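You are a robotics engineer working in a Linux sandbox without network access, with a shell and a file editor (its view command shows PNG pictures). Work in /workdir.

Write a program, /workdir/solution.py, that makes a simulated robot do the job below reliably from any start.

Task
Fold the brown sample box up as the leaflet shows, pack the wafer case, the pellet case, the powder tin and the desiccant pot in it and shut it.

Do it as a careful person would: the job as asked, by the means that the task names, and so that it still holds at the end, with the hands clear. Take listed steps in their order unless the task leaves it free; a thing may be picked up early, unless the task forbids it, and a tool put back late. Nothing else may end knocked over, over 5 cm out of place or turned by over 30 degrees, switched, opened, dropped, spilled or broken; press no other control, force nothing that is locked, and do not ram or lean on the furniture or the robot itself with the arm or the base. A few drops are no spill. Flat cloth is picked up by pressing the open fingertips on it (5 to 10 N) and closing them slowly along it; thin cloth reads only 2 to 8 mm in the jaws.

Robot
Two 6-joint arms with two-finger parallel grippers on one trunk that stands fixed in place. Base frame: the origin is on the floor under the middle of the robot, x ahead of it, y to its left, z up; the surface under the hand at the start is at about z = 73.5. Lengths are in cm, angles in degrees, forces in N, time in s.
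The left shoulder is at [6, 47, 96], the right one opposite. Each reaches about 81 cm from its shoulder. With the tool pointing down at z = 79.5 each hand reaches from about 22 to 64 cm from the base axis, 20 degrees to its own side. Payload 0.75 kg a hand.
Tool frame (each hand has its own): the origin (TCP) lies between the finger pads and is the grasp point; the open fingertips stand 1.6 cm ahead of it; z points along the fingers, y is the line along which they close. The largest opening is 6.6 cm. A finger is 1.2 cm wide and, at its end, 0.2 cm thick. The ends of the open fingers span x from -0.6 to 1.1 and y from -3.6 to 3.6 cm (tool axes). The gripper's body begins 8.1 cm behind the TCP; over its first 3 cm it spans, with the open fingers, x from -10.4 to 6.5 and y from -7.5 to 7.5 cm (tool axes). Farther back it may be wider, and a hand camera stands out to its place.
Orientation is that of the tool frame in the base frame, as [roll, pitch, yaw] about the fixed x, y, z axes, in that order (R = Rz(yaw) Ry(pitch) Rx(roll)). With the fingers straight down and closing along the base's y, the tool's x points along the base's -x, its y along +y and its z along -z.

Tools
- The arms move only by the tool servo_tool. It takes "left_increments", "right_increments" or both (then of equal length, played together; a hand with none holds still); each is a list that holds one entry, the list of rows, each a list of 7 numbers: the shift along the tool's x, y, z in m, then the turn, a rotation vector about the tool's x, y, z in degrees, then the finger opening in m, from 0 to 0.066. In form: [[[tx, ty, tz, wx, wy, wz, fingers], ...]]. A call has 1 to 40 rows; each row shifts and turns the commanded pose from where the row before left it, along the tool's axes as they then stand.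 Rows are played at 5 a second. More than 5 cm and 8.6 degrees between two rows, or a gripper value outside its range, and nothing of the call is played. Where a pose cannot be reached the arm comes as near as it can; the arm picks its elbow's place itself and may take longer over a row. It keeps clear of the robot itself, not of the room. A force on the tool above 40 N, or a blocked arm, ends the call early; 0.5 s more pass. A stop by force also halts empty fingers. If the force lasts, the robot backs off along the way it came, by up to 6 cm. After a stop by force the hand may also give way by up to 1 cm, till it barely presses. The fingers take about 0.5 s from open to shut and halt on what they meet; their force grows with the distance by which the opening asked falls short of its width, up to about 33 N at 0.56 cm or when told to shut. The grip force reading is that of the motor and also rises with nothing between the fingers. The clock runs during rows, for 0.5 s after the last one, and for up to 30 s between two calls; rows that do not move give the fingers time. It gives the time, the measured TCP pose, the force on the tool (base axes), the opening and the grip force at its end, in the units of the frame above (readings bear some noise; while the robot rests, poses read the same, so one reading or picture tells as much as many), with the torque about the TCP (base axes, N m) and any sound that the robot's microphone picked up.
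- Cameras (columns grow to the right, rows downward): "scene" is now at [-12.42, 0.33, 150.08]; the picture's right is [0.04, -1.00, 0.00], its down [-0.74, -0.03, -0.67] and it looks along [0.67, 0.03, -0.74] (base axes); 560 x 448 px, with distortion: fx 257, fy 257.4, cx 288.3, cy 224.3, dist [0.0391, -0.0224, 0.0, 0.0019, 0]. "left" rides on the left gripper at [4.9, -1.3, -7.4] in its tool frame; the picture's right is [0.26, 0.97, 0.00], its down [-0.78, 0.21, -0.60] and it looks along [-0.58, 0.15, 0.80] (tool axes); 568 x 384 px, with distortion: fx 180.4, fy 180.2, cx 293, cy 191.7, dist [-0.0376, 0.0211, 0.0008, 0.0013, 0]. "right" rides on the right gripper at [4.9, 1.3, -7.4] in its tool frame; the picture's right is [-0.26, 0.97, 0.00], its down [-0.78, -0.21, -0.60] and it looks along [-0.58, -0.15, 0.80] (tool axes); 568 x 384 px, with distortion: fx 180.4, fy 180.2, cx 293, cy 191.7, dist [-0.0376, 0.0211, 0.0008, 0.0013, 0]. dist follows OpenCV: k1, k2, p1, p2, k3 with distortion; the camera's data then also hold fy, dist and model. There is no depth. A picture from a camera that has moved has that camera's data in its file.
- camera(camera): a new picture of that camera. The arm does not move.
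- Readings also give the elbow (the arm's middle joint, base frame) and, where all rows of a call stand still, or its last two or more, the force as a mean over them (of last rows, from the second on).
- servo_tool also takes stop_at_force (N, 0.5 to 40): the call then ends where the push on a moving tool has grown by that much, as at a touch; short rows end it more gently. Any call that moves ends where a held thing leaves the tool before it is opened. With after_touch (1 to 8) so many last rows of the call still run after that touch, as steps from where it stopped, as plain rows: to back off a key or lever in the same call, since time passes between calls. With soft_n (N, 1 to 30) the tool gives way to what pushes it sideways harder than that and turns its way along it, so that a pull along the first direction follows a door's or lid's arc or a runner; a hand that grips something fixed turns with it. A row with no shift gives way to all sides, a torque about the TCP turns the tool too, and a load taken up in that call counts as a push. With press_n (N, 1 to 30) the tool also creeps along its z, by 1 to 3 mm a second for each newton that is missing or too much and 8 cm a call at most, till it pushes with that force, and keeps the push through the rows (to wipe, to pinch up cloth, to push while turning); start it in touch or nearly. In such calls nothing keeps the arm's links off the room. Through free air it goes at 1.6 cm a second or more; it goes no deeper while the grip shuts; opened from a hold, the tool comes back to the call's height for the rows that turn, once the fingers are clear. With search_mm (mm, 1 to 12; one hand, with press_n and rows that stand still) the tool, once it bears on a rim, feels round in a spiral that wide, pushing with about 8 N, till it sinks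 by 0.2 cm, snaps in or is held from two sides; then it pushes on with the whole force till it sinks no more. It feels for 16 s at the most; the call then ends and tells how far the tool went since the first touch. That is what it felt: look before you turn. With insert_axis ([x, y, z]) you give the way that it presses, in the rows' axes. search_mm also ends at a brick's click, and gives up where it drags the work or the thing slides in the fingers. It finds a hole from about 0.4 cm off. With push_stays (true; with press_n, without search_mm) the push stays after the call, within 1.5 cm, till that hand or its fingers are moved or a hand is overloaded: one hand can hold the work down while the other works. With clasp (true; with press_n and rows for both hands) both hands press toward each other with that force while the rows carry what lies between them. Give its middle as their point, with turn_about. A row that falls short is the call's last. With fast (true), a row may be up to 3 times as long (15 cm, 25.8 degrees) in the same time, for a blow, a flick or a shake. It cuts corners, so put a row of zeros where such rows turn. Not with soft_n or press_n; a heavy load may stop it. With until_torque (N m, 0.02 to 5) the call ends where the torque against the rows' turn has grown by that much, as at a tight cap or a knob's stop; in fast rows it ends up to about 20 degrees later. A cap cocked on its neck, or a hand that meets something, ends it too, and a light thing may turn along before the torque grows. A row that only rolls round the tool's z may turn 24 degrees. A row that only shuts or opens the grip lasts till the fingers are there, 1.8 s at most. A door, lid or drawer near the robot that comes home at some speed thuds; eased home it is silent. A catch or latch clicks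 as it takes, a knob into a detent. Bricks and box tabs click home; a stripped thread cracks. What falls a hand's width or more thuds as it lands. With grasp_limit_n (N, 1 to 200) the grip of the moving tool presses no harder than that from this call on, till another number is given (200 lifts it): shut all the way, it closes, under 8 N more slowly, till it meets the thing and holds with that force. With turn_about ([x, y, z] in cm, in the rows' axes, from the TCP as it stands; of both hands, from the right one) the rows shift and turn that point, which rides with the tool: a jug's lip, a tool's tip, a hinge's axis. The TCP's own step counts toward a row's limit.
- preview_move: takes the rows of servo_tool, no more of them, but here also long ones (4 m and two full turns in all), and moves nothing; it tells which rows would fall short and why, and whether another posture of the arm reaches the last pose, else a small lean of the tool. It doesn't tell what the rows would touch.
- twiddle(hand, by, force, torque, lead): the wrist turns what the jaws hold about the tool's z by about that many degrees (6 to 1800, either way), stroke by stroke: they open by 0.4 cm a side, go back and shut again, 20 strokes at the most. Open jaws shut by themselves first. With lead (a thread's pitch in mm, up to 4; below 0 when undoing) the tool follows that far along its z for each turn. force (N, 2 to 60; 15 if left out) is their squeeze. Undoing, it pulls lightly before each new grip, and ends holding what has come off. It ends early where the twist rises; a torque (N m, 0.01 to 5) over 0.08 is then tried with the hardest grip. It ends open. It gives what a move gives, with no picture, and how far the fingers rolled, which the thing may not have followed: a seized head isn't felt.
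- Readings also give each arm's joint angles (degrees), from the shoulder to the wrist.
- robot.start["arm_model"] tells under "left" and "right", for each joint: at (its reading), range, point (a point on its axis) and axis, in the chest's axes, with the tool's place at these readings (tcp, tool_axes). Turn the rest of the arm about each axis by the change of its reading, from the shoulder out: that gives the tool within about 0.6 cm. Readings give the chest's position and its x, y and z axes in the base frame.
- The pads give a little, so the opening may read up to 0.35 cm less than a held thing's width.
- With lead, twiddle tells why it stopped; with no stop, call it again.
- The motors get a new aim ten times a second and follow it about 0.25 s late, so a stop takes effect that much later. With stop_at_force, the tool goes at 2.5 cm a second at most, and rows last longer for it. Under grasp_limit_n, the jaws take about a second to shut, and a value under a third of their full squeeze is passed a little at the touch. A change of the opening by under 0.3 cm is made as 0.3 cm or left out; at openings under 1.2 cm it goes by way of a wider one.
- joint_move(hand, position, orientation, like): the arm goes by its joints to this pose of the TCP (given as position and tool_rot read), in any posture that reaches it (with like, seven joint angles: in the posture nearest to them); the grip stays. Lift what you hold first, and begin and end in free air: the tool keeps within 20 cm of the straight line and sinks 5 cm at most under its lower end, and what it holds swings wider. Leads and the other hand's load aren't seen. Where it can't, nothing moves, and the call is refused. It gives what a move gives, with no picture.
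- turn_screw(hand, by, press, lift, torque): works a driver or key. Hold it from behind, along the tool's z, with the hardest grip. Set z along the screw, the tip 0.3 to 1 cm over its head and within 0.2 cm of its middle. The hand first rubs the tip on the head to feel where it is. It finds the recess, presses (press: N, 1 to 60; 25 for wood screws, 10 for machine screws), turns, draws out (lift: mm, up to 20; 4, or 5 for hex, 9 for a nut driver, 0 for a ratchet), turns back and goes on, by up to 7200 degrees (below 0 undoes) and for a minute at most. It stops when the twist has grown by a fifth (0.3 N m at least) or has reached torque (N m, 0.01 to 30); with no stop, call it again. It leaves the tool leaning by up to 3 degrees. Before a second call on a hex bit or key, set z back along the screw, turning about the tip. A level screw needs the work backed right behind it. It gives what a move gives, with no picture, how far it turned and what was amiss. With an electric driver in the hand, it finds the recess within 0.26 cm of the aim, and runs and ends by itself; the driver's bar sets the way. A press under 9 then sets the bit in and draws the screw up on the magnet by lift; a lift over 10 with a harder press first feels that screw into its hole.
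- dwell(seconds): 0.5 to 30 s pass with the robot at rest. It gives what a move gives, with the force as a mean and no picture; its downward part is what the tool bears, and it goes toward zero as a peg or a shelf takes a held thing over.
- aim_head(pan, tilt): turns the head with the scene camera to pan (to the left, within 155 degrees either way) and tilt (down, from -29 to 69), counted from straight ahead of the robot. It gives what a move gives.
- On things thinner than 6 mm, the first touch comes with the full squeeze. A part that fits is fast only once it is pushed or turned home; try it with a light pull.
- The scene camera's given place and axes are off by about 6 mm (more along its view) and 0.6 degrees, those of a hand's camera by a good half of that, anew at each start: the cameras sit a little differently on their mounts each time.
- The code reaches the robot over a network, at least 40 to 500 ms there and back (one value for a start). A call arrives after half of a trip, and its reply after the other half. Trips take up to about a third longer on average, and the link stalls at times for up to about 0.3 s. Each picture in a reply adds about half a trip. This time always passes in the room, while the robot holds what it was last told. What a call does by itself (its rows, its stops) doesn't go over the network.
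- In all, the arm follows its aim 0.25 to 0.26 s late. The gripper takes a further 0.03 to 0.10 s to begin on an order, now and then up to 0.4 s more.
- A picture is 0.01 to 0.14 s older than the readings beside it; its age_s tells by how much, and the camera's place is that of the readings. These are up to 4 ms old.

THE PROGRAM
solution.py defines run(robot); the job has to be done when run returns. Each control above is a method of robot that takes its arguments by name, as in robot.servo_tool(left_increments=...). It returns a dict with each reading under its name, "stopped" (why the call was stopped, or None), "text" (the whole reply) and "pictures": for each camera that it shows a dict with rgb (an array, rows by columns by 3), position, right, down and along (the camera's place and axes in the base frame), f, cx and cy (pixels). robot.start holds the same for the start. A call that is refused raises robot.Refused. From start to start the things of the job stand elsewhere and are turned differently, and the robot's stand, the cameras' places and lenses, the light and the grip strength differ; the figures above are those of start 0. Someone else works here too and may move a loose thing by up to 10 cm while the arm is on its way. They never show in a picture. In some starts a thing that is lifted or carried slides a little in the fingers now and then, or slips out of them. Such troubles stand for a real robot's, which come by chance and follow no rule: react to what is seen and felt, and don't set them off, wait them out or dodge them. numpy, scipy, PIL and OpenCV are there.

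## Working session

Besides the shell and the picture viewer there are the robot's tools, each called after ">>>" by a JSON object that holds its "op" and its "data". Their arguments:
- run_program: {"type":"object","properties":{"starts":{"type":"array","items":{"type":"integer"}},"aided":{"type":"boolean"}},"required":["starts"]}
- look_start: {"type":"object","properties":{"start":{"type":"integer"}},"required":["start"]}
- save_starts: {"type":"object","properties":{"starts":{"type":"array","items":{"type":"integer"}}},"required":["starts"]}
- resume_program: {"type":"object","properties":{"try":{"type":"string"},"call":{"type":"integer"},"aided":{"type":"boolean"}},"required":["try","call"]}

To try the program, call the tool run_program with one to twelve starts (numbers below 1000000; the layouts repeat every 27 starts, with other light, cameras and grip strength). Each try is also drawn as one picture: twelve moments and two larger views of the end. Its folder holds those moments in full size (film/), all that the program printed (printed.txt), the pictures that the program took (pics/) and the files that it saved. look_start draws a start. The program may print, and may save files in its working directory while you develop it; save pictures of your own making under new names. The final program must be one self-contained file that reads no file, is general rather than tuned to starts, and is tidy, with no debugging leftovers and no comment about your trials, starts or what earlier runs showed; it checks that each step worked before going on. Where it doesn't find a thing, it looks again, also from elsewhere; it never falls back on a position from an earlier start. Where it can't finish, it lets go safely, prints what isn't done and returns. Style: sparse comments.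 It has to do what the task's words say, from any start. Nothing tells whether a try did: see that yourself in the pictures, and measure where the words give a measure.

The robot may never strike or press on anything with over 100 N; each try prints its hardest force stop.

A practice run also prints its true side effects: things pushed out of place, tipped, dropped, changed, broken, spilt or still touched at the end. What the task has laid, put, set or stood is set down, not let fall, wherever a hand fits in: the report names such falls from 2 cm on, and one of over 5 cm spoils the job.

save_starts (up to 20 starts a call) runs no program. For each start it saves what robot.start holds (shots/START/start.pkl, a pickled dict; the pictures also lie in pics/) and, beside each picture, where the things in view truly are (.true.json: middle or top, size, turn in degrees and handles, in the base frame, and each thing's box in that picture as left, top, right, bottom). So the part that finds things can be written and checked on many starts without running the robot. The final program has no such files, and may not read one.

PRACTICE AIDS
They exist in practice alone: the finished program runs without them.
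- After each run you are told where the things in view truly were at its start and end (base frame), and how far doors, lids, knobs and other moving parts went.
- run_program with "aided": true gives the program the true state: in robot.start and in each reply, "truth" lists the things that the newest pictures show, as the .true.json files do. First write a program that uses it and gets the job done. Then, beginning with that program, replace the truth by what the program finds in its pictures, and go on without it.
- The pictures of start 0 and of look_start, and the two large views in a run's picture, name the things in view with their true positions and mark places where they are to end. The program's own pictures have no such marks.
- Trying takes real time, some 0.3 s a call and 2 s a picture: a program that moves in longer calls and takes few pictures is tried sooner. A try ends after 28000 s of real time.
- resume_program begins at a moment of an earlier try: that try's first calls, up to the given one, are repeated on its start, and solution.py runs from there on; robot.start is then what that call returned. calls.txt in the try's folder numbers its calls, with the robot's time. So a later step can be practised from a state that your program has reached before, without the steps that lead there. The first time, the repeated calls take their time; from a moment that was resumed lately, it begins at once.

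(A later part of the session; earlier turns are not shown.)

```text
truly, at the start (base frame, cm): brown sample box middle [44.4, 3.2, 73.6], turned 31.0 degrees; wafer case middle [62.8, 38.1, 74.4], turned 130.0 degrees; brown sample box inside top [44.4, 3.3, 73.8], turned 31.0 degrees; pellet case middle [52.8, 53.3, 74.4], turned 126.0 degrees; powder tin middle [49.0, -32.5, 74.5], turned 89.0 degrees; desiccant pot middle [42.7, -25.6, 74.5], turned 63.0 degrees; brown sample box left side middle [35.4, -2.3, 73.6], turned to 0.0 degrees (shut 90.0, open 0.0); brown sample box left front ear middle [40.7, -11.0, 73.6], turned to -0.0 degrees (shut 90.0, open 0.0); brown sample box left back ear middle [30.2, 6.3, 73.6], turned to 0.0 degrees (shut 90.0, open 0.0); brown sample box front wall middle [49.6, -5.5, 73.6], turned to -0.0 degrees (shut 90.0, open 0.0); brown sample box wall top middle [51.0, -7.8, 73.6], turned to -0.0 degrees (shut 90.0, open 0.0); brown sample box inner wall middle [52.4, -10.1, 73.6], turned to 0.0 degrees (shut 90.0, open 0.0); brown sample box back wall middle [39.3, 11.8, 73.6], turned to -0.0 degrees (shut 90.0, open 0.0); brown sample box lid middle [34.4, 20.0, 73.6], turned to -0.0 degrees (shut 90.0, open 0.0); brown sample box left lid wing middle [26.0, 15.4, 73.6], turned to 0.0 degrees (shut 90.0, open 0.0); brown sample box right side middle [53.5, 8.6, 73.6], turned to -0.0 degrees (shut 90.0, open 0.0)
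truly, at the end (base frame, cm): brown sample box middle [42.6, -5.1, 73.6], turned 0.0 degrees; brown sample box inside top [42.6, -4.9, 73.8], turned 0.0 degrees; brown sample box wall top middle [42.6, -12.4, 78.5], turned to 90.2 degrees (shut 90.0, open 0.0); brown sample box front wall middle [42.6, -12.8, 76.1], turned to 89.4 degrees (shut 90.0, open 0.0); brown sample box inner wall middle [42.6, -12.0, 76.1], turned to 89.0 degrees (shut 90.0, open 0.0); column lid middle [56.1, 74.5, 74.5], turned -180.0 degrees
truly, parts that move: brown sample box left side turns from 90 (shut) to 0 (open) degrees: 0 at the start, 0 to 148.4 on the way, 89.7 at the end; brown sample box left front ear turns from 90 (shut) to 0 (open) degrees: -0 at the start, -29.6 to 156.6 on the way, 90 at the end; brown sample box left back ear turns from 90 (shut) to 0 (open) degrees: 0 at the start, -29.5 to 167.7 on the way, 89.5 at the end; brown sample box front wall turns from 90 (shut) to 0 (open) degrees: -0 at the start, -0.2 to 91.2 on the way, 89.4 at the end; brown sample box wall top turns from 90 (shut) to 0 (open) degrees: -0 at the start, -0 to 90.2 on the way, 90.2 at the end; brown sample box inner wall turns from 90 (shut) to 0 (open) degrees: 0 at the start, 0 to 109.8 on the way, 89 at the end; brown sample box back wall turns from 90 (shut) to 0 (open) degrees: -0 at the start, -0.2 to 90.5 on the way, 87.5 at the end; brown sample box lid turns from 90 (shut) to 0 (open) degrees: -0 at the start, -0.2 to 95.2 on the way, 95.1 at the end
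The box is folded, packed and shut.

start 196: the program ran to its end; ended at 973 s after 409 calls; force stops 0; side effects: none; picture: runs/060_start196/film.png
truly, at the start (base frame, cm): brown sample box middle [42.4, 1.6, 73.6], turned 12.0 degrees; wafer case middle [63.0, 23.7, 74.4], turned -105.0 degrees; brown sample box inside top [42.4, 1.8, 73.8], turned 12.0 degrees; pellet case middle [54.7, 34.1, 74.4], turned 39.0 degrees; powder tin middle [51.5, -33.8, 74.5], turned -53.0 degrees; desiccant pot middle [33.9, -27.4, 74.5], turned 42.0 degrees; brown sample box left back ear middle [30.0, 9.2, 73.6], turned to 0.0 degrees (shut 90.0, open 0.0); brown sample box back wall middle [40.3, 11.5, 73.6], turned to -0.0 degrees (shut 90.0, open 0.0); brown sample box left lid wing middle [28.9, 19.1, 73.6], turned to 0.0 degrees (shut 90.0, open 0.0); brown sample box lid middle [38.2, 20.8, 73.6], turned to 0.0 degrees (shut 90.0, open 0.0); brown sample box left side middle [32.1, -0.6, 73.6], turned to 0.0 degrees (shut 90.0, open 0.0); brown sample box left front ear middle [34.3, -10.6, 73.6], turned to -0.0 degrees (shut 90.0, open 0.0); brown sample box right back ear middle [50.6, 13.7, 73.6], turned to 0.0 degrees (shut 90.0, open 0.0); brown sample box wall top middle [45.2, -10.9, 73.6], turned to -0.0 degrees (shut 90.0, open 0.0); brown sample box inner wall middle [45.8, -13.5, 73.6], turned to 0.0 degrees (shut 90.0, open 0.0); brown sample box front wall middle [44.6, -8.2, 73.6], turned to -0.0 degrees (shut 90.0, open 0.0)
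truly, at the end (base frame, cm): brown sample box middle [43.6, -5.3, 73.6], turned 2.0 degrees; brown sample box inside top [43.6, -5.1, 73.8], turned 2.0 degrees; column lid middle [56.1, 59.5, 74.5], turned 180.0 degrees; relief valve middle [63.0, 51.5, 75.5], turned 180.0 degrees; brass nut middle [59.0, 67.0, 74.3], turned 180.0 degrees; column lid middle [64.3, 59.5, 74.5], turned 180.0 degrees; brown sample box wall top middle [43.9, -12.6, 78.4], turned to 93.8 degrees (shut 90.0, open 0.0); brown sample box front wall middle [43.9, -12.9, 76.1], turned to 89.4 degrees (shut 90.0, open 0.0); brown sample box inner wall middle [43.9, -12.2, 76.0], turned to 85.6 degrees (shut 90.0, open 0.0); pressure gauge middle [71.0, 51.5, 75.3], turned 180.0 degrees
truly, parts that move: brown sample box left back ear turns from 90 (shut) to 0 (open) degrees: 0 at the start, -28.8 to 169.1 on the way, 89.4 at the end; brown sample box back wall turns from 90 (shut) to 0 (open) degrees: -0 at the start, -0.2 to 90.5 on the way, 87.5 at the end; brown sample box left lid wing turns from 90 (shut) to 0 (open) degrees: 0 at the start, 0 to 172 on the way, 90.9 at the end; brown sample box lid turns from 90 (shut) to 0 (open) degrees: 0 at the start, -0.2 to 95.2 on the way, 95.1 at the end; brown sample box left side turns from 90 (shut) to 0 (open) degrees: 0 at the start, 0 to 148.1 on the way, 89.7 at the end; brown sample box left front ear turns from 90 (shut) to 0 (open) degrees: -0 at the start, -28.8 to 158.8 on the way, 90 at the end; brown sample box right back ear turns from 90 (shut) to 0 (open) degrees: 0 at the start, -23.9 to 159.4 on the way, 89.4 at the end; brown sample box wall top turns from 90 (shut) to 0 (open) degrees: -0 at the start, -0 to 95 on the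 way, 93.8 at the end
The box is folded, packed and shut.

start 199: the program ran to its end; ended at 622 s after 330 calls; force stops 0; side effects: none; picture: runs/060_start199/film.png
truly, at the start (base frame, cm): brown sample box middle [48.3, -6.6, 73.6], turned 1.0 degrees; wafer case middle [42.9, 32.0, 74.4], turned -160.0 degrees; brown sample box inside top [48.3, -6.5, 73.8], turned 1.0 degrees; pellet case middle [57.0, 41.1, 74.4], turned -23.0 degrees; powder tin middle [52.6, -29.8, 74.5], turned -125.0 degrees; desiccant pot middle [44.6, -43.2, 74.5], turned -157.0 degrees; brown sample box left front ear middle [38.0, -17.1, 73.6], turned to -0.0 degrees (shut 90.0, open 0.0); brown sample box left lid wing middle [38.3, 13.1, 73.6], turned to 0.0 degrees (shut 90.0, open 0.0); brown sample box wall top middle [48.6, -19.4, 73.6], turned to -0.0 degrees (shut 90.0, open 0.0); brown sample box inner wall middle [48.7, -22.1, 73.6], turned to 0.0 degrees (shut 90.0, open 0.0); brown sample box front wall middle [48.6, -16.7, 73.6], turned to -0.0 degrees (shut 90.0, open 0.0); brown sample box left side middle [37.7, -6.9, 73.6], turned to -0.0 degrees (shut 90.0, open 0.0); brown sample box left back ear middle [37.5, 3.1, 73.6], turned to 0.0 degrees (shut 90.0, open 0.0); brown sample box lid middle [47.8, 13.0, 73.6], turned to 0.0 degrees (shut 90.0, open 0.0); brown sample box lid flap middle [47.6, 22.1, 73.6], turned to 0.0 degrees (shut 90.0, open 0.0); brown sample box back wall middle [48.1, 3.5, 73.6], turned to -0.0 degrees (shut 90.0, open 0.0)
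truly, at the end (base frame, cm): brown sample box middle [37.6, -5.2, 73.7], turned -8.0 degrees; wafer case middle [39.9, 40.2, 74.4], turned 167.0 degrees; brown sample box inside top [37.6, -5.1, 73.8], turned -8.0 degrees; pellet case middle [57.0, 41.1, 74.4], turned -23.0 degrees; powder tin middle [54.5, -37.3, 74.5], turned -134.0 degrees; desiccant pot middle [44.6, -43.2, 74.5], turned -157.0 degrees; brown sample box lid flap middle [41.6, 23.2, 73.7], turned to 0.3 degrees (shut 90.0, open 0.0); brown sample box inner wall middle [35.4, -20.6, 73.7], turned to -0.0 degrees (shut 90.0, open 0.0); brown sample box wall top middle [35.8, -17.9, 73.7], turned to 0.6 degrees (shut 90.0, open 0.0); brown sample box left lid wing middle [30.9, 15.8, 73.7], turned to 0.2 degrees (shut 90.0, open 0.0); relief valve middle [63.0, 56.5, 75.5], turned -180.0 degrees; brown sample box right front ear middle [45.5, -16.6, 75.9], turned to -17.3 degrees (shut 90.0, open 0.0); brown sample box left front ear middle [26.6, -13.9, 75.7], turned to -19.8 degrees (shut 90.0, open 0.0); brown sample box front wall middle [36.2, -15.2, 73.7], turned to 0.1 degrees (shut 90.0, open 0.0); brown sample box lid middle [40.3, 14.2, 73.7], turned to -0.0 degrees (shut 90.0, open 0.0); column lid middle [64.3, 64.5, 74.5], turned -180.0 degrees
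truly, parts that move: brown sample box left front ear turns from 90 (shut) to 0 (open) degrees: -0 at the start, -31.2 to 0.1 on the way, -19.8 at the end; brown sample box left lid wing turns from 90 (shut) to 0 (open) degrees: 0 at the start, 0 to 0.2 on the way, 0.2 at the end; brown sample box wall top turns from 90 (shut) to 0 (open) degrees: -0 at the start, -0 to 0.6 on the way, 0.6 at the end; brown sample box inner wall turns from 90 (shut) to 0 (open) degrees: 0 at the start, 0 to 0 on the way, -0 at the end; brown sample box front wall turns from 90 (shut) to 0 (open) degrees: -0 at the start, -0.1 to 0.1 on the way, 0.1 at the end; brown sample box left side turns from 90 (shut) to 0 (open) degrees: -0 at the start, -0 to 148.8 on the way, 77.2 at the end; brown sample box left back ear turns from 90 (shut) to 0 (open) degrees: 0 at the start, -31.2 to 0 on the way, -21.6 at the end; brown sample box lid turns from 90 (shut) to 0 (open) degrees: 0 at the start, -0.2 to 0.1 on the way, -0 at the end
Not done: fold the far side up; fold the back ears in; fold the front ears in; lock the front wall; fold the far wing up; fold the near wing up; fold the flap up; square the back ears; pack the wafer case; pack the pellet case; pack the powder tin; pack the desiccant pot; raise the back wall; shut the lid

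start 200: the program ran to its end; ended at 846 s after 405 calls; force stops 0; side effects: none; picture: runs/060_start200/film.png
truly, at the start (base frame, cm): brown sample box middle [45.1, -9.3, 73.6], turned -2.0 degrees; wafer case middle [35.2, 41.3, 74.4], turned 36.0 degrees; brown sample box inside top [45.1, -9.1, 73.8], turned -2.0 degrees; pellet case middle [49.4, 34.8, 74.4], turned 140.0 degrees; powder tin middle [42.1, -32.2, 74.5], turned 43.0 degrees; desiccant pot middle [63.4, -41.9, 74.5], turned -135.0 degrees; brown sample box left lid wing middle [36.1, 10.9, 73.6], turned to 0.0 degrees (shut 90.0, open 0.0); brown sample box left back ear middle [34.8, 1.0, 73.6], turned to 0.0 degrees (shut 90.0, open 0.0); brown sample box inner wall middle [44.6, -24.8, 73.6], turned to 0.0 degrees (shut 90.0, open 0.0); brown sample box wall top middle [44.7, -22.1, 73.6], turned to -0.0 degrees (shut 90.0, open 0.0); brown sample box lid middle [45.6, 10.3, 73.6], turned to 0.0 degrees (shut 90.0, open 0.0); brown sample box front wall middle [44.8, -19.4, 73.6], turned to -0.0 degrees (shut 90.0, open 0.0); brown sample box back wall middle [45.3, 0.8, 73.6], turned to -0.0 degrees (shut 90.0, open 0.0); brown sample box right front ear middle [55.3, -19.8, 73.6], turned to -0.0 degrees (shut 90.0, open 0.0); brown sample box lid flap middle [45.9, 19.4, 73.6], turned to 0.0 degrees (shut 90.0, open 0.0); brown sample box left front ear middle [34.2, -19.2, 73.6], turned to -0.0 degrees (shut 90.0, open 0.0)
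truly, at the end (base frame, cm): brown sample box middle [42.7, -5.0, 73.6], turned 1.0 degrees; brown sample box inside top [42.7, -4.8, 73.8], turned 1.0 degrees; column lid middle [56.1, 59.5, 74.5], turned 180.0 degrees; relief valve middle [63.0, 51.5, 75.5], turned 180.0 degrees; brass nut middle [59.0, 67.0, 74.3], turned 180.0 degrees; brown sample box wall top middle [42.8, -12.3, 78.4], turned to 92.6 degrees (shut 90.0, open 0.0); column lid middle [64.3, 59.5, 74.5], turned 180.0 degrees; brown sample box front wall middle [42.8, -12.7, 76.1], turned to 89.4 degrees (shut 90.0, open 0.0); brown sample box inner wall middle [42.8, -12.0, 76.1], turned to 87.6 degrees (shut 90.0, open 0.0); brown sample box lid flap middle [42.8, -11.5, 76.1], turned to 84.5 degrees (shut 90.0, open 0.0)
truly, parts that move: brown sample box left lid wing turns from 90 (shut) to 0 (open) degrees: 0 at the start, 0 to 172 on the way, 90 at the end; brown sample box left back ear turns from 90 (shut) to 0 (open) degrees: 0 at the start, -29.6 to 166.9 on the way, 89.4 at the end; brown sample box inner wall turns from 90 (shut) to 0 (open) degrees: 0 at the start, -0.1 to 108.4 on the way, 87.6 at the end; brown sample box wall top turns from 90 (shut) to 0 (open) degrees: -0 at the start, -0 to 92.6 on the way, 92.6 at the end; brown sample box lid turns from 90 (shut) to 0 (open) degrees: 0 at the start, -0.2 to 94.1 on the way, 94.1 at the end; brown sample box front wall turns from 90 (shut) to 0 (open) degrees: -0 at the start, -0.2 to 90.8 on the way, 89.4 at the end; brown sample box back wall turns from 90 (shut) to 0 (open) degrees: -0 at the start, -0.2 to 90.5 on the way, 87.5 at the end; brown sample box right front ear turns from 90 (shut) to 0 (open) degrees: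 -0 at the start, -21.7 to 157 on the way, 89.6 at the end
The box is folded, packed and shut.

start 202: the program ran to its end; ended at 681 s after 334 calls; force stops 0; side effects: none; picture: runs/060_start202/film.png
truly, at the start (base frame, cm): brown sample box middle [46.6, -7.5, 73.6], turned -7.0 degrees; wafer case middle [46.3, 40.3, 74.4], turned 0.0 degrees; brown sample box inside top [46.6, -7.3, 73.8], turned -7.0 degrees; pellet case middle [43.0, 28.5, 74.4], turned -108.0 degrees; powder tin middle [54.2, -33.8, 74.5], turned -36.0 degrees; desiccant pot middle [36.8, -27.7, 74.5], turned -119.0 degrees; brown sample box left front ear middle [34.9, -16.4, 73.6], turned to -0.0 degrees (shut 90.0, open 0.0); brown sample box left side middle [36.1, -6.2, 73.6], turned to -0.0 degrees (shut 90.0, open 0.0); brown sample box left lid wing middle [39.6, 13.4, 73.6], turned to 0.0 degrees (shut 90.0, open 0.0); brown sample box left back ear middle [37.4, 3.7, 73.6], turned to 0.0 degrees (shut 90.0, open 0.0); brown sample box front wall middle [45.4, -17.5, 73.6], turned to -0.0 degrees (shut 90.0, open 0.0); brown sample box wall top middle [45.1, -20.2, 73.6], turned to -0.0 degrees (shut 90.0, open 0.0); brown sample box inner wall middle [44.7, -22.9, 73.6], turned to 0.0 degrees (shut 90.0, open 0.0); brown sample box lid middle [49.0, 12.0, 73.6], turned to 0.0 degrees (shut 90.0, open 0.0); brown sample box back wall middle [47.8, 2.5, 73.6], turned to -0.0 degrees (shut 90.0, open 0.0); brown sample box lid flap middle [50.1, 21.0, 73.6], turned to 0.0 degrees (shut 90.0, open 0.0)
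truly, at the end (base frame, cm): brown sample box middle [40.1, -6.2, 73.6], turned -5.0 degrees; wafer case middle [46.3, 40.3, 74.4], turned 0.0 degrees; brown sample box inside top [40.2, -6.0, 73.8], turned -5.0 degrees; pellet case middle [54.1, 33.4, 74.4], turned -104.0 degrees; powder tin middle [54.2, -33.8, 74.5], turned -36.0 degrees; desiccant pot middle [39.3, -36.3, 74.5], turned -133.0 degrees; column lid middle [56.1, 59.5, 74.5], turned -180.0 degrees; brown sample box lid flap middle [42.7, 22.4, 73.7], turned to 0.2 degrees (shut 90.0, open 0.0); brown sample box inner wall middle [38.8, -21.6, 73.7], turned to -0.0 degrees (shut 90.0, open 0.0); relief valve middle [63.0, 51.5, 75.5], turned -180.0 degrees; brown sample box wall top middle [39.0, -18.9, 73.7], turned to 0.6 degrees (shut 90.0, open 0.0); brown sample box left front ear middle [29.6, -15.3, 75.8], turned to -20.8 degrees (shut 90.0, open 0.0); brown sample box front wall middle [39.2, -16.2, 73.7], turned to 0.1 degrees (shut 90.0, open 0.0); brown sample box left lid wing middle [32.4, 14.5, 73.7], turned to 0.3 degrees (shut 90.0, open 0.0); column lid middle [64.3, 59.5, 74.5], turned -180.0 degrees; brown sample box right front ear middle [49.1, -16.9, 75.9], turned to -30.4 degrees (shut 90.0, open 0.0)
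truly, parts that move: brown sample box left front ear turns from 90 (shut) to 0 (open) degrees: -0 at the start, -30.1 to 0.1 on the way, -20.8 at the end; brown sample box left side turns from 90 (shut) to 0 (open) degrees: -0 at the start, -0 to 148.4 on the way, 77.3 at the end; brown sample box left lid wing turns from 90 (shut) to 0 (open) degrees: 0 at the start, 0 to 0.3 on the way, 0.3 at the end; brown sample box left back ear turns from 90 (shut) to 0 (open) degrees: 0 at the start, -30.1 to 0 on the way, -21.8 at the end; brown sample box front wall turns from 90 (shut) to 0 (open) degrees: -0 at the start, -0.1 to 0.1 on the way, 0.1 at the end; brown sample box wall top turns from 90 (shut) to 0 (open) degrees: -0 at the start, -0 to 0.7 on the way, 0.6 at the end; brown sample box inner wall turns from 90 (shut) to 0 (open) degrees: 0 at the start, 0 to 0 on the way, -0 at the end; brown sample box lid turns from 90 (shut) to 0 (open) degrees: 0 at the start, -0.2 to 0.1 on the way, 0 at the end
Not done: fold the far side up; fold the back ears in; fold the front ears in; lock the front wall; fold the far wing up; fold the near wing up; fold the flap up; square the back ears; pack the wafer case; pack the pellet case; pack the powder tin; pack the desiccant pot; raise the back wall; shut the lid

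start 203: the program ran to its end; ended at 717 s after 379 calls; force stops 0; side effects: none; picture: runs/060_start203/film.png
truly, at the start (base frame, cm): brown sample box middle [47.2, 0.1, 73.6], turned 5.0 degrees; wafer case middle [34.0, 34.9, 74.4], turned 141.0 degrees; brown sample box inside top [47.2, 0.3, 73.8], turned 5.0 degrees; pellet case middle [52.4, 37.3, 74.4], turned -24.0 degrees; powder tin middle [31.5, 0.9, 74.5], turned -61.0 degrees; desiccant pot middle [62.3, -30.2, 74.5], turned -5.0 degrees; brown sample box left lid wing middle [36.0, 19.2, 73.6], turned to 0.0 degrees (shut 90.0, open 0.0); brown sample box lid middle [45.5, 19.7, 73.6], turned to 0.0 degrees (shut 90.0, open 0.0); brown sample box left back ear middle [35.8, 9.2, 73.6], turned to 0.0 degrees (shut 90.0, open 0.0); brown sample box left front ear middle [37.5, -10.9, 73.6], turned to -0.0 degrees (shut 90.0, open 0.0); brown sample box back wall middle [46.3, 10.2, 73.6], turned to -0.0 degrees (shut 90.0, open 0.0); brown sample box lid flap middle [44.8, 28.8, 73.6], turned to 0.0 degrees (shut 90.0, open 0.0); brown sample box left side middle [36.6, -0.7, 73.6], turned to -0.0 degrees (shut 90.0, open 0.0); brown sample box right lid wing middle [55.0, 20.8, 73.6], turned to 0.0 degrees (shut 90.0, open 0.0); brown sample box front wall middle [48.0, -9.9, 73.6], turned to -0.0 degrees (shut 90.0, open 0.0); brown sample box wall top middle [48.2, -12.6, 73.6], turned to -0.0 degrees (shut 90.0, open 0.0)
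truly, at the end (base frame, cm): brown sample box middle [42.9, -4.8, 73.6], turned 1.0 degrees; brown sample box inside top [42.9, -4.6, 73.8], turned 1.0 degrees; column lid middle [56.1, 69.5, 74.5], turned 180.0 degrees; relief valve middle [63.0, 61.5, 75.5], turned 180.0 degrees; brown sample box wall top middle [43.0, -12.1, 78.5], turned to 88.7 degrees (shut 90.0, open 0.0); brown sample box front wall middle [43.0, -12.5, 76.1], turned to 89.4 degrees (shut 90.0, open 0.0); brown sample box inner wall middle [43.0, -11.8, 76.1], turned to 91.8 degrees (shut 90.0, open 0.0); brown sample box lid flap middle [43.0, -11.4, 76.4], turned to 85.3 degrees (shut 90.0, open 0.0)
truly, parts that move: brown sample box left lid wing turns from 90 (shut) to 0 (open) degrees: 0 at the start, 0 to 172 on the way, 89.4 at the end; brown sample box lid turns from 90 (shut) to 0 (open) degrees: 0 at the start, -0.2 to 93 on the way, 92.9 at the end; brown sample box left back ear turns from 90 (shut) to 0 (open) degrees: 0 at the start, -29.6 to 167 on the way, 89.4 at the end; brown sample box left front ear turns from 90 (shut) to 0 (open) degrees: -0 at the start, -29.7 to 154.2 on the way, 90 at the end; brown sample box back wall turns from 90 (shut) to 0 (open) degrees: -0 at the start, -0.2 to 90.5 on the way, 87.4 at the end; brown sample box lid flap turns from 90 (shut) to 0 (open) degrees: 0 at the start, 0 to 108 on the way, 85.3 at the end; brown sample box left side turns from 90 (shut) to 0 (open) degrees: -0 at the start, -0.1 to 148.4 on the way, 89.3 at the end; brown sample box right lid wing turns from 90 (shut) to 0 (open) degrees: 0 at the start, 0 to 172 on the way, 89.7 at the end
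The box is folded, packed and shut.

start 205: the program ran to its end; ended at 1073 s after 497 calls; force stops 0; side effects: none; picture: runs/060_start205/film.png
truly, at the start (base frame, cm): brown sample box middle [46.9, -3.2, 73.6], turned 17.0 degrees; wafer case middle [62.7, 24.5, 74.4], turned 15.0 degrees; brown sample box inside top [46.8, -3.1, 73.8], turned 17.0 degrees; pellet case middle [35.6, 32.6, 74.4], turned -41.0 degrees; powder tin middle [38.5, -30.8, 74.5], turned 94.0 degrees; desiccant pot middle [59.4, -37.9, 74.5], turned -53.0 degrees; brown sample box left lid wing middle [31.9, 13.0, 73.6], turned to 0.0 degrees (shut 90.0, open 0.0); brown sample box left front ear middle [39.8, -16.1, 73.6], turned to -0.0 degrees (shut 90.0, open 0.0); brown sample box left back ear middle [33.8, 3.2, 73.6], turned to 0.0 degrees (shut 90.0, open 0.0); brown sample box lid middle [41.1, 15.5, 73.6], turned to 0.0 degrees (shut 90.0, open 0.0); brown sample box back wall middle [43.9, 6.4, 73.6], turned to -0.0 degrees (shut 90.0, open 0.0); brown sample box left side middle [36.8, -6.4, 73.6], turned to -0.0 degrees (shut 90.0, open 0.0); brown sample box front wall middle [49.8, -12.9, 73.6], turned to -0.0 degrees (shut 90.0, open 0.0); brown sample box wall top middle [50.6, -15.5, 73.6], turned to -0.0 degrees (shut 90.0, open 0.0); brown sample box inner wall middle [51.4, -18.1, 73.6], turned to 0.0 degrees (shut 90.0, open 0.0); brown sample box lid flap middle [38.4, 24.2, 73.6], turned to 0.0 degrees (shut 90.0, open 0.0)
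truly, at the end (base frame, cm): brown sample box middle [42.0, -5.3, 73.6], turned 0.0 degrees; brown sample box inside top [42.0, -5.2, 73.8], turned 0.0 degrees; column lid middle [56.1, 59.5, 74.5], turned 180.0 degrees; relief valve middle [63.0, 51.5, 75.5], turned 180.0 degrees; brass nut middle [59.0, 67.0, 74.3], turned 180.0 degrees; brown sample box wall top middle [42.0, -12.7, 78.5], turned to 89.8 degrees (shut 90.0, open 0.0); column lid middle [64.3, 59.5, 74.5], turned 180.0 degrees; brown sample box front wall middle [42.1, -13.0, 76.1], turned to 89.5 degrees (shut 90.0, open 0.0); brown sample box inner wall middle [42.0, -12.4, 76.1], turned to 90.7 degrees (shut 90.0, open 0.0); brown sample box lid flap middle [42.0, -11.9, 76.4], turned to 85.4 degrees (shut 90.0, open 0.0); pressure gauge middle [71.0, 51.5, 75.3], turned 180.0 degrees
truly, parts that move: brown sample box left lid wing turns from 90 (shut) to 0 (open) degrees: 0 at the start, 0 to 172 on the way, 90.9 at the end; brown sample box left front ear turns from 90 (shut) to 0 (open) degrees: -0 at the start, -32.5 to 153.9 on the way, 90 at the end; brown sample box left back ear turns from 90 (shut) to 0 (open) degrees: 0 at the start, -32.4 to 169.4 on the way, 89.4 at the end; brown sample box lid turns from 90 (shut) to 0 (open) degrees: 0 at the start, -0.2 to 92.9 on the way, 92.8 at the end; brown sample box back wall turns from 90 (shut) to 0 (open) degrees: -0 at the start, -0.2 to 90.5 on the way, 87.4 at the end; brown sample box left side turns from 90 (shut) to 0 (open) degrees: -0 at the start, -0 to 149.1 on the way, 89.3 at the end; brown sample box front wall turns from 90 (shut) to 0 (open) degrees: -0 at the start, -0.2 to 90.9 on the way, 89.5 at the end; brown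 sample box wall top turns from 90 (shut) to 0 (open) degrees: -0 at the start, -0 to 91.6 on the way, 89.8 at the end
The box is folded, packed and shut.

start 207: the program ran to its end; ended at 868 s after 431 calls; force stops 0; side effects: none; picture: runs/060_start207/film.png
truly, at the start (base frame, cm): brown sample box middle [40.8, 6.0, 73.6], turned 8.0 degrees; wafer case middle [49.6, 48.5, 74.4], turned -38.0 degrees; brown sample box inside top [40.8, 6.2, 73.8], turned 8.0 degrees; pellet case middle [38.4, 44.5, 74.4], turned 73.0 degrees; powder tin middle [34.6, -20.0, 74.5], turned -169.0 degrees; desiccant pot middle [31.8, -13.3, 74.5], turned -34.0 degrees; brown sample box left front ear middle [31.7, -5.5, 73.6], turned to -0.0 degrees (shut 90.0, open 0.0); brown sample box wall top middle [42.5, -6.7, 73.6], turned to -0.0 degrees (shut 90.0, open 0.0); brown sample box front wall middle [42.1, -4.0, 73.6], turned to -0.0 degrees (shut 90.0, open 0.0); brown sample box inner wall middle [42.9, -9.3, 73.6], turned to 0.0 degrees (shut 90.0, open 0.0); brown sample box left side middle [30.3, 4.6, 73.6], turned to 0.0 degrees (shut 90.0, open 0.0); brown sample box lid middle [38.2, 25.5, 73.6], turned to 0.0 degrees (shut 90.0, open 0.0); brown sample box left lid wing middle [28.7, 24.5, 73.6], turned to 0.0 degrees (shut 90.0, open 0.0); brown sample box right front ear middle [52.6, -2.7, 73.6], turned to -0.0 degrees (shut 90.0, open 0.0); brown sample box lid flap middle [37.0, 34.5, 73.6], turned to 0.0 degrees (shut 90.0, open 0.0); brown sample box back wall middle [39.5, 16.0, 73.6], turned to -0.0 degrees (shut 90.0, open 0.0)
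truly, at the end (base frame, cm): brown sample box middle [42.3, -5.3, 73.6], turned 0.0 degrees; brown sample box inside top [42.3, -5.1, 73.8], turned 0.0 degrees; column lid middle [56.1, 69.5, 74.5], turned -180.0 degrees; relief valve middle [63.0, 61.5, 75.5], turned -180.0 degrees; brown sample box wall top middle [42.4, -12.6, 78.5], turned to 90.3 degrees (shut 90.0, open 0.0); brown sample box front wall middle [42.4, -13.0, 76.1], turned to 89.4 degrees (shut 90.0, open 0.0); brown sample box inner wall middle [42.4, -12.3, 76.1], turned to 89.8 degrees (shut 90.0, open 0.0); brown sample box lid flap middle [42.4, -11.8, 76.4], turned to 85.7 degrees (shut 90.0, open 0.0)
truly, parts that move: brown sample box left front ear turns from 90 (shut) to 0 (open) degrees: -0 at the start, -31 to 156.6 on the way, 90 at the end; brown sample box wall top turns from 90 (shut) to 0 (open) degrees: -0 at the start, -0 to 90.3 on the way, 90.3 at the end; brown sample box front wall turns from 90 (shut) to 0 (open) degrees: -0 at the start, -0.2 to 91 on the way, 89.4 at the end; brown sample box inner wall turns from 90 (shut) to 0 (open) degrees: 0 at the start, 0 to 109.9 on the way, 89.8 at the end; brown sample box left side turns from 90 (shut) to 0 (open) degrees: 0 at the start, 0 to 148.6 on the way, 89.3 at the end; brown sample box lid turns from 90 (shut) to 0 (open) degrees: 0 at the start, -0.2 to 92.9 on the way, 92.9 at the end; brown sample box left lid wing turns from 90 (shut) to 0 (open) degrees: 0 at the start, 0 to 172 on the way, 89.8 at the end; brown sample box right front ear turns from 90 (shut) to 0 (open) degrees: -0 at the start, -22.5 to 153.5 on the way, 89.6 at the end
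Trying again: the fingers missed the wafer case
The box is folded, packed and shut.

start 212: the program ran to its end; ended at 924 s after 450 calls; force stops 0; side effects: none; picture: runs/060_start212/film.png
truly, at the start (base frame, cm): brown sample box middle [45.5, -1.0, 73.6], turned 0.0 degrees; wafer case middle [44.1, 40.0, 74.4], turned 31.0 degrees; brown sample box inside top [45.5, -0.8, 73.8], turned 0.0 degrees; pellet case middle [54.7, 34.2, 74.4], turned 41.0 degrees; powder tin middle [68.0, -25.0, 74.5], turned -76.0 degrees; desiccant pot middle [51.2, -26.5, 74.5], turned 132.0 degrees; brown sample box left lid wing middle [35.9, 18.9, 73.6], turned to 0.0 degrees (shut 90.0, open 0.0); brown sample box lid middle [45.4, 18.6, 73.6], turned to 0.0 degrees (shut 90.0, open 0.0); brown sample box lid flap middle [45.4, 27.7, 73.6], turned to 0.0 degrees (shut 90.0, open 0.0); brown sample box left back ear middle [34.9, 9.0, 73.6], turned to 0.0 degrees (shut 90.0, open 0.0); brown sample box back wall middle [45.5, 9.1, 73.6], turned to -0.0 degrees (shut 90.0, open 0.0); brown sample box right lid wing middle [55.0, 19.0, 73.6], turned to 0.0 degrees (shut 90.0, open 0.0); brown sample box left front ear middle [35.0, -11.3, 73.6], turned to -0.0 degrees (shut 90.0, open 0.0); brown sample box left side middle [35.0, -1.1, 73.6], turned to -0.0 degrees (shut 90.0, open 0.0); brown sample box right back ear middle [56.0, 9.0, 73.6], turned to 0.0 degrees (shut 90.0, open 0.0); brown sample box front wall middle [45.6, -11.1, 73.6], turned to -0.0 degrees (shut 90.0, open 0.0)
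truly, at the end (base frame, cm): brown sample box middle [43.2, -5.0, 73.6], turned -1.0 degrees; brown sample box inside top [43.2, -4.8, 73.8], turned -1.0 degrees; brown sample box wall top middle [43.1, -12.3, 78.5], turned to 88.1 degrees (shut 90.0, open 0.0); brown sample box front wall middle [43.1, -12.6, 76.1], turned to 89.4 degrees (shut 90.0, open 0.0); brown sample box inner wall middle [43.1, -11.9, 76.1], turned to 91.1 degrees (shut 90.0, open 0.0); column lid middle [61.1, 69.5, 74.5], turned -180.0 degrees; relief valve middle [68.0, 61.5, 75.5], turned -180.0 degrees
truly, parts that move: brown sample box left lid wing turns from 90 (shut) to 0 (open) degrees: 0 at the start, 0 to 172 on the way, 90.5 at the end; brown sample box lid turns from 90 (shut) to 0 (open) degrees: 0 at the start, -0.2 to 95.1 on the way, 95.1 at the end; brown sample box lid flap turns from 90 (shut) to 0 (open) degrees: 0 at the start, 0 to 114.5 on the way, 84.6 at the end; brown sample box left back ear turns from 90 (shut) to 0 (open) degrees: 0 at the start, -27.4 to 166.5 on the way, 89.4 at the end; brown sample box back wall turns from 90 (shut) to 0 (open) degrees: -0 at the start, -0.4 to 90.5 on the way, 87.5 at the end; brown sample box right lid wing turns from 90 (shut) to 0 (open) degrees: 0 at the start, 0 to 172 on the way, 89.9 at the end; brown sample box left front ear turns from 90 (shut) to 0 (open) degrees: -0 at the start, -27.4 to 151.6 on the way, 90 at the end; brown sample box left side turns from 90 (shut) to 0 (open) degrees: -0 at the start, -0 to 147.4 on the way, 90.2 at the end
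The box is folded, packed and shut.
```

```bash
cd /workdir && diff final_v1.py final_v2.py | head -300; cat runs/060_start191/printed.txt
```

```text
1068,1069c1068
<         """The same for an inner wall that is bent already: it is not pressed till the front wall is up."""
<         arm, V = self.fore, self.axes()[1]
---
>         """The same for an inner wall that is bent already: the fingers hold it open till the front wall is up.
1071c1070,1073
<         def push(front, r, tilt, gap, force=0, back=0):
---
>         Else it would drag an ear inward and stay stuck on it."""
>         arm, V, front = self.fore, self.axes()[1], self.box.angle['front']
> 
>         def push(front, r, tilt, gap, inward, down=0, back=0):
1073,1077c1075,1080
<             return Way(self.box.on('front', [3.5, -7.68 - r, -.15], front=front) - back * R[:, 2], R, gap, -force * UP,
<                        step=2 if back else .8, point=finger(R, -V, gap))
<         self.move((arm, [push(42, 3.8, 48, 6.6, back=5), push(42, 3.8, 48, 6.6, back=.5), push(70, 3.6, 42, 6.6),
<                          push(82, 3.3, 36, 6)]), grasp_limit_n=200)
<         for way in push(82, 2.6, 30, 5, 2), push(74, 2.4, 14, 4.6, 5), push(76, 2.1, 3, 3.2, 6):
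---
>             return Way(self.box.on('front', [3.5, -7.68 - r, -.15], front=front) - back * R[:, 2], R, gap,
>                        inward * V - down * UP, step=2 if back else .6, rows=3, point=finger(R, -V, gap))
>         self.move((arm, [push(front - 14, 3.8, 22, 6.6, 0, back=7), push(front - 14, 3.8, 22, 6.6, 0, back=.2),
>                          push(front, 4, 20, 4.2, 1), push(90, 4.6, 12, 3.8, 7)]), grasp_limit_n=200)
>         for way in (push(90, 4.6, 12, 6.6, 7), push(90, 4.6, 55, 6.6, 7), push(90, 2.8, 44, 5, 5),
>                     push(88, 2.4, 16, 4.6, 2, 5), push(87, 2.1, 3, 3.2, 0, 6)):
1085a1089,1090
>         if arm.opening > 2.8:      # the inner wall may be stuck on the ears, and only a squeeze takes it past them
>             self.move((arm, [Way(at(3.5, -7.1, 2.4), R, 1.3, -5 * UP, rows=6), Way(push=-5 * UP, rows=2)]))
1086a1092,1093
>             if arm.opening > 3 or self.body.clicks >= heard + 2:
>                 break
1088c1095
<                 self.move((arm, [Way(at(3.5, -6.8, .9), R, 2.8, rows=2, step=.8)]))
---
>                 self.move((arm, [Way(at(3.5, -6.8, .9), R, 2.8, rows=2, step=.6)]))
1095,1097c1102
<             if self.body.clicks >= heard + 2:
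<                 break
<         self.move((arm, [Way(push=-4 * UP, rows=2), Way(gap=3, rows=4), Way(at(3.5, -7.33, 8))]))
---
>         self.move((arm, [Way(push=-4 * UP, rows=2), Way(gap=arm.opening + 2, rows=4), Way(at(3.5, -7.33, 8))]))
1112c1117
<         rolled = self.box.angle['inner'] > 40
---
>         rolled = self.tries > 0 and self.box.angle['top'] + self.box.angle['inner'] > 70
1121a1127,1128
>         elif rolled:
>             self.roll_again()
1124c1131
<             self.roll_again() if rolled else self.roll_front()
---
>             self.roll_front()
Not done: fold the far side up; fold the back ears in; fold the front ears in; lock the front wall; fold the far wing up; fold the near wing up; fold the flap up; square the back ears; pack the wafer case; pack the pellet case; pack the powder tin; pack the desiccant pot; raise the back wall; shut the lid
```

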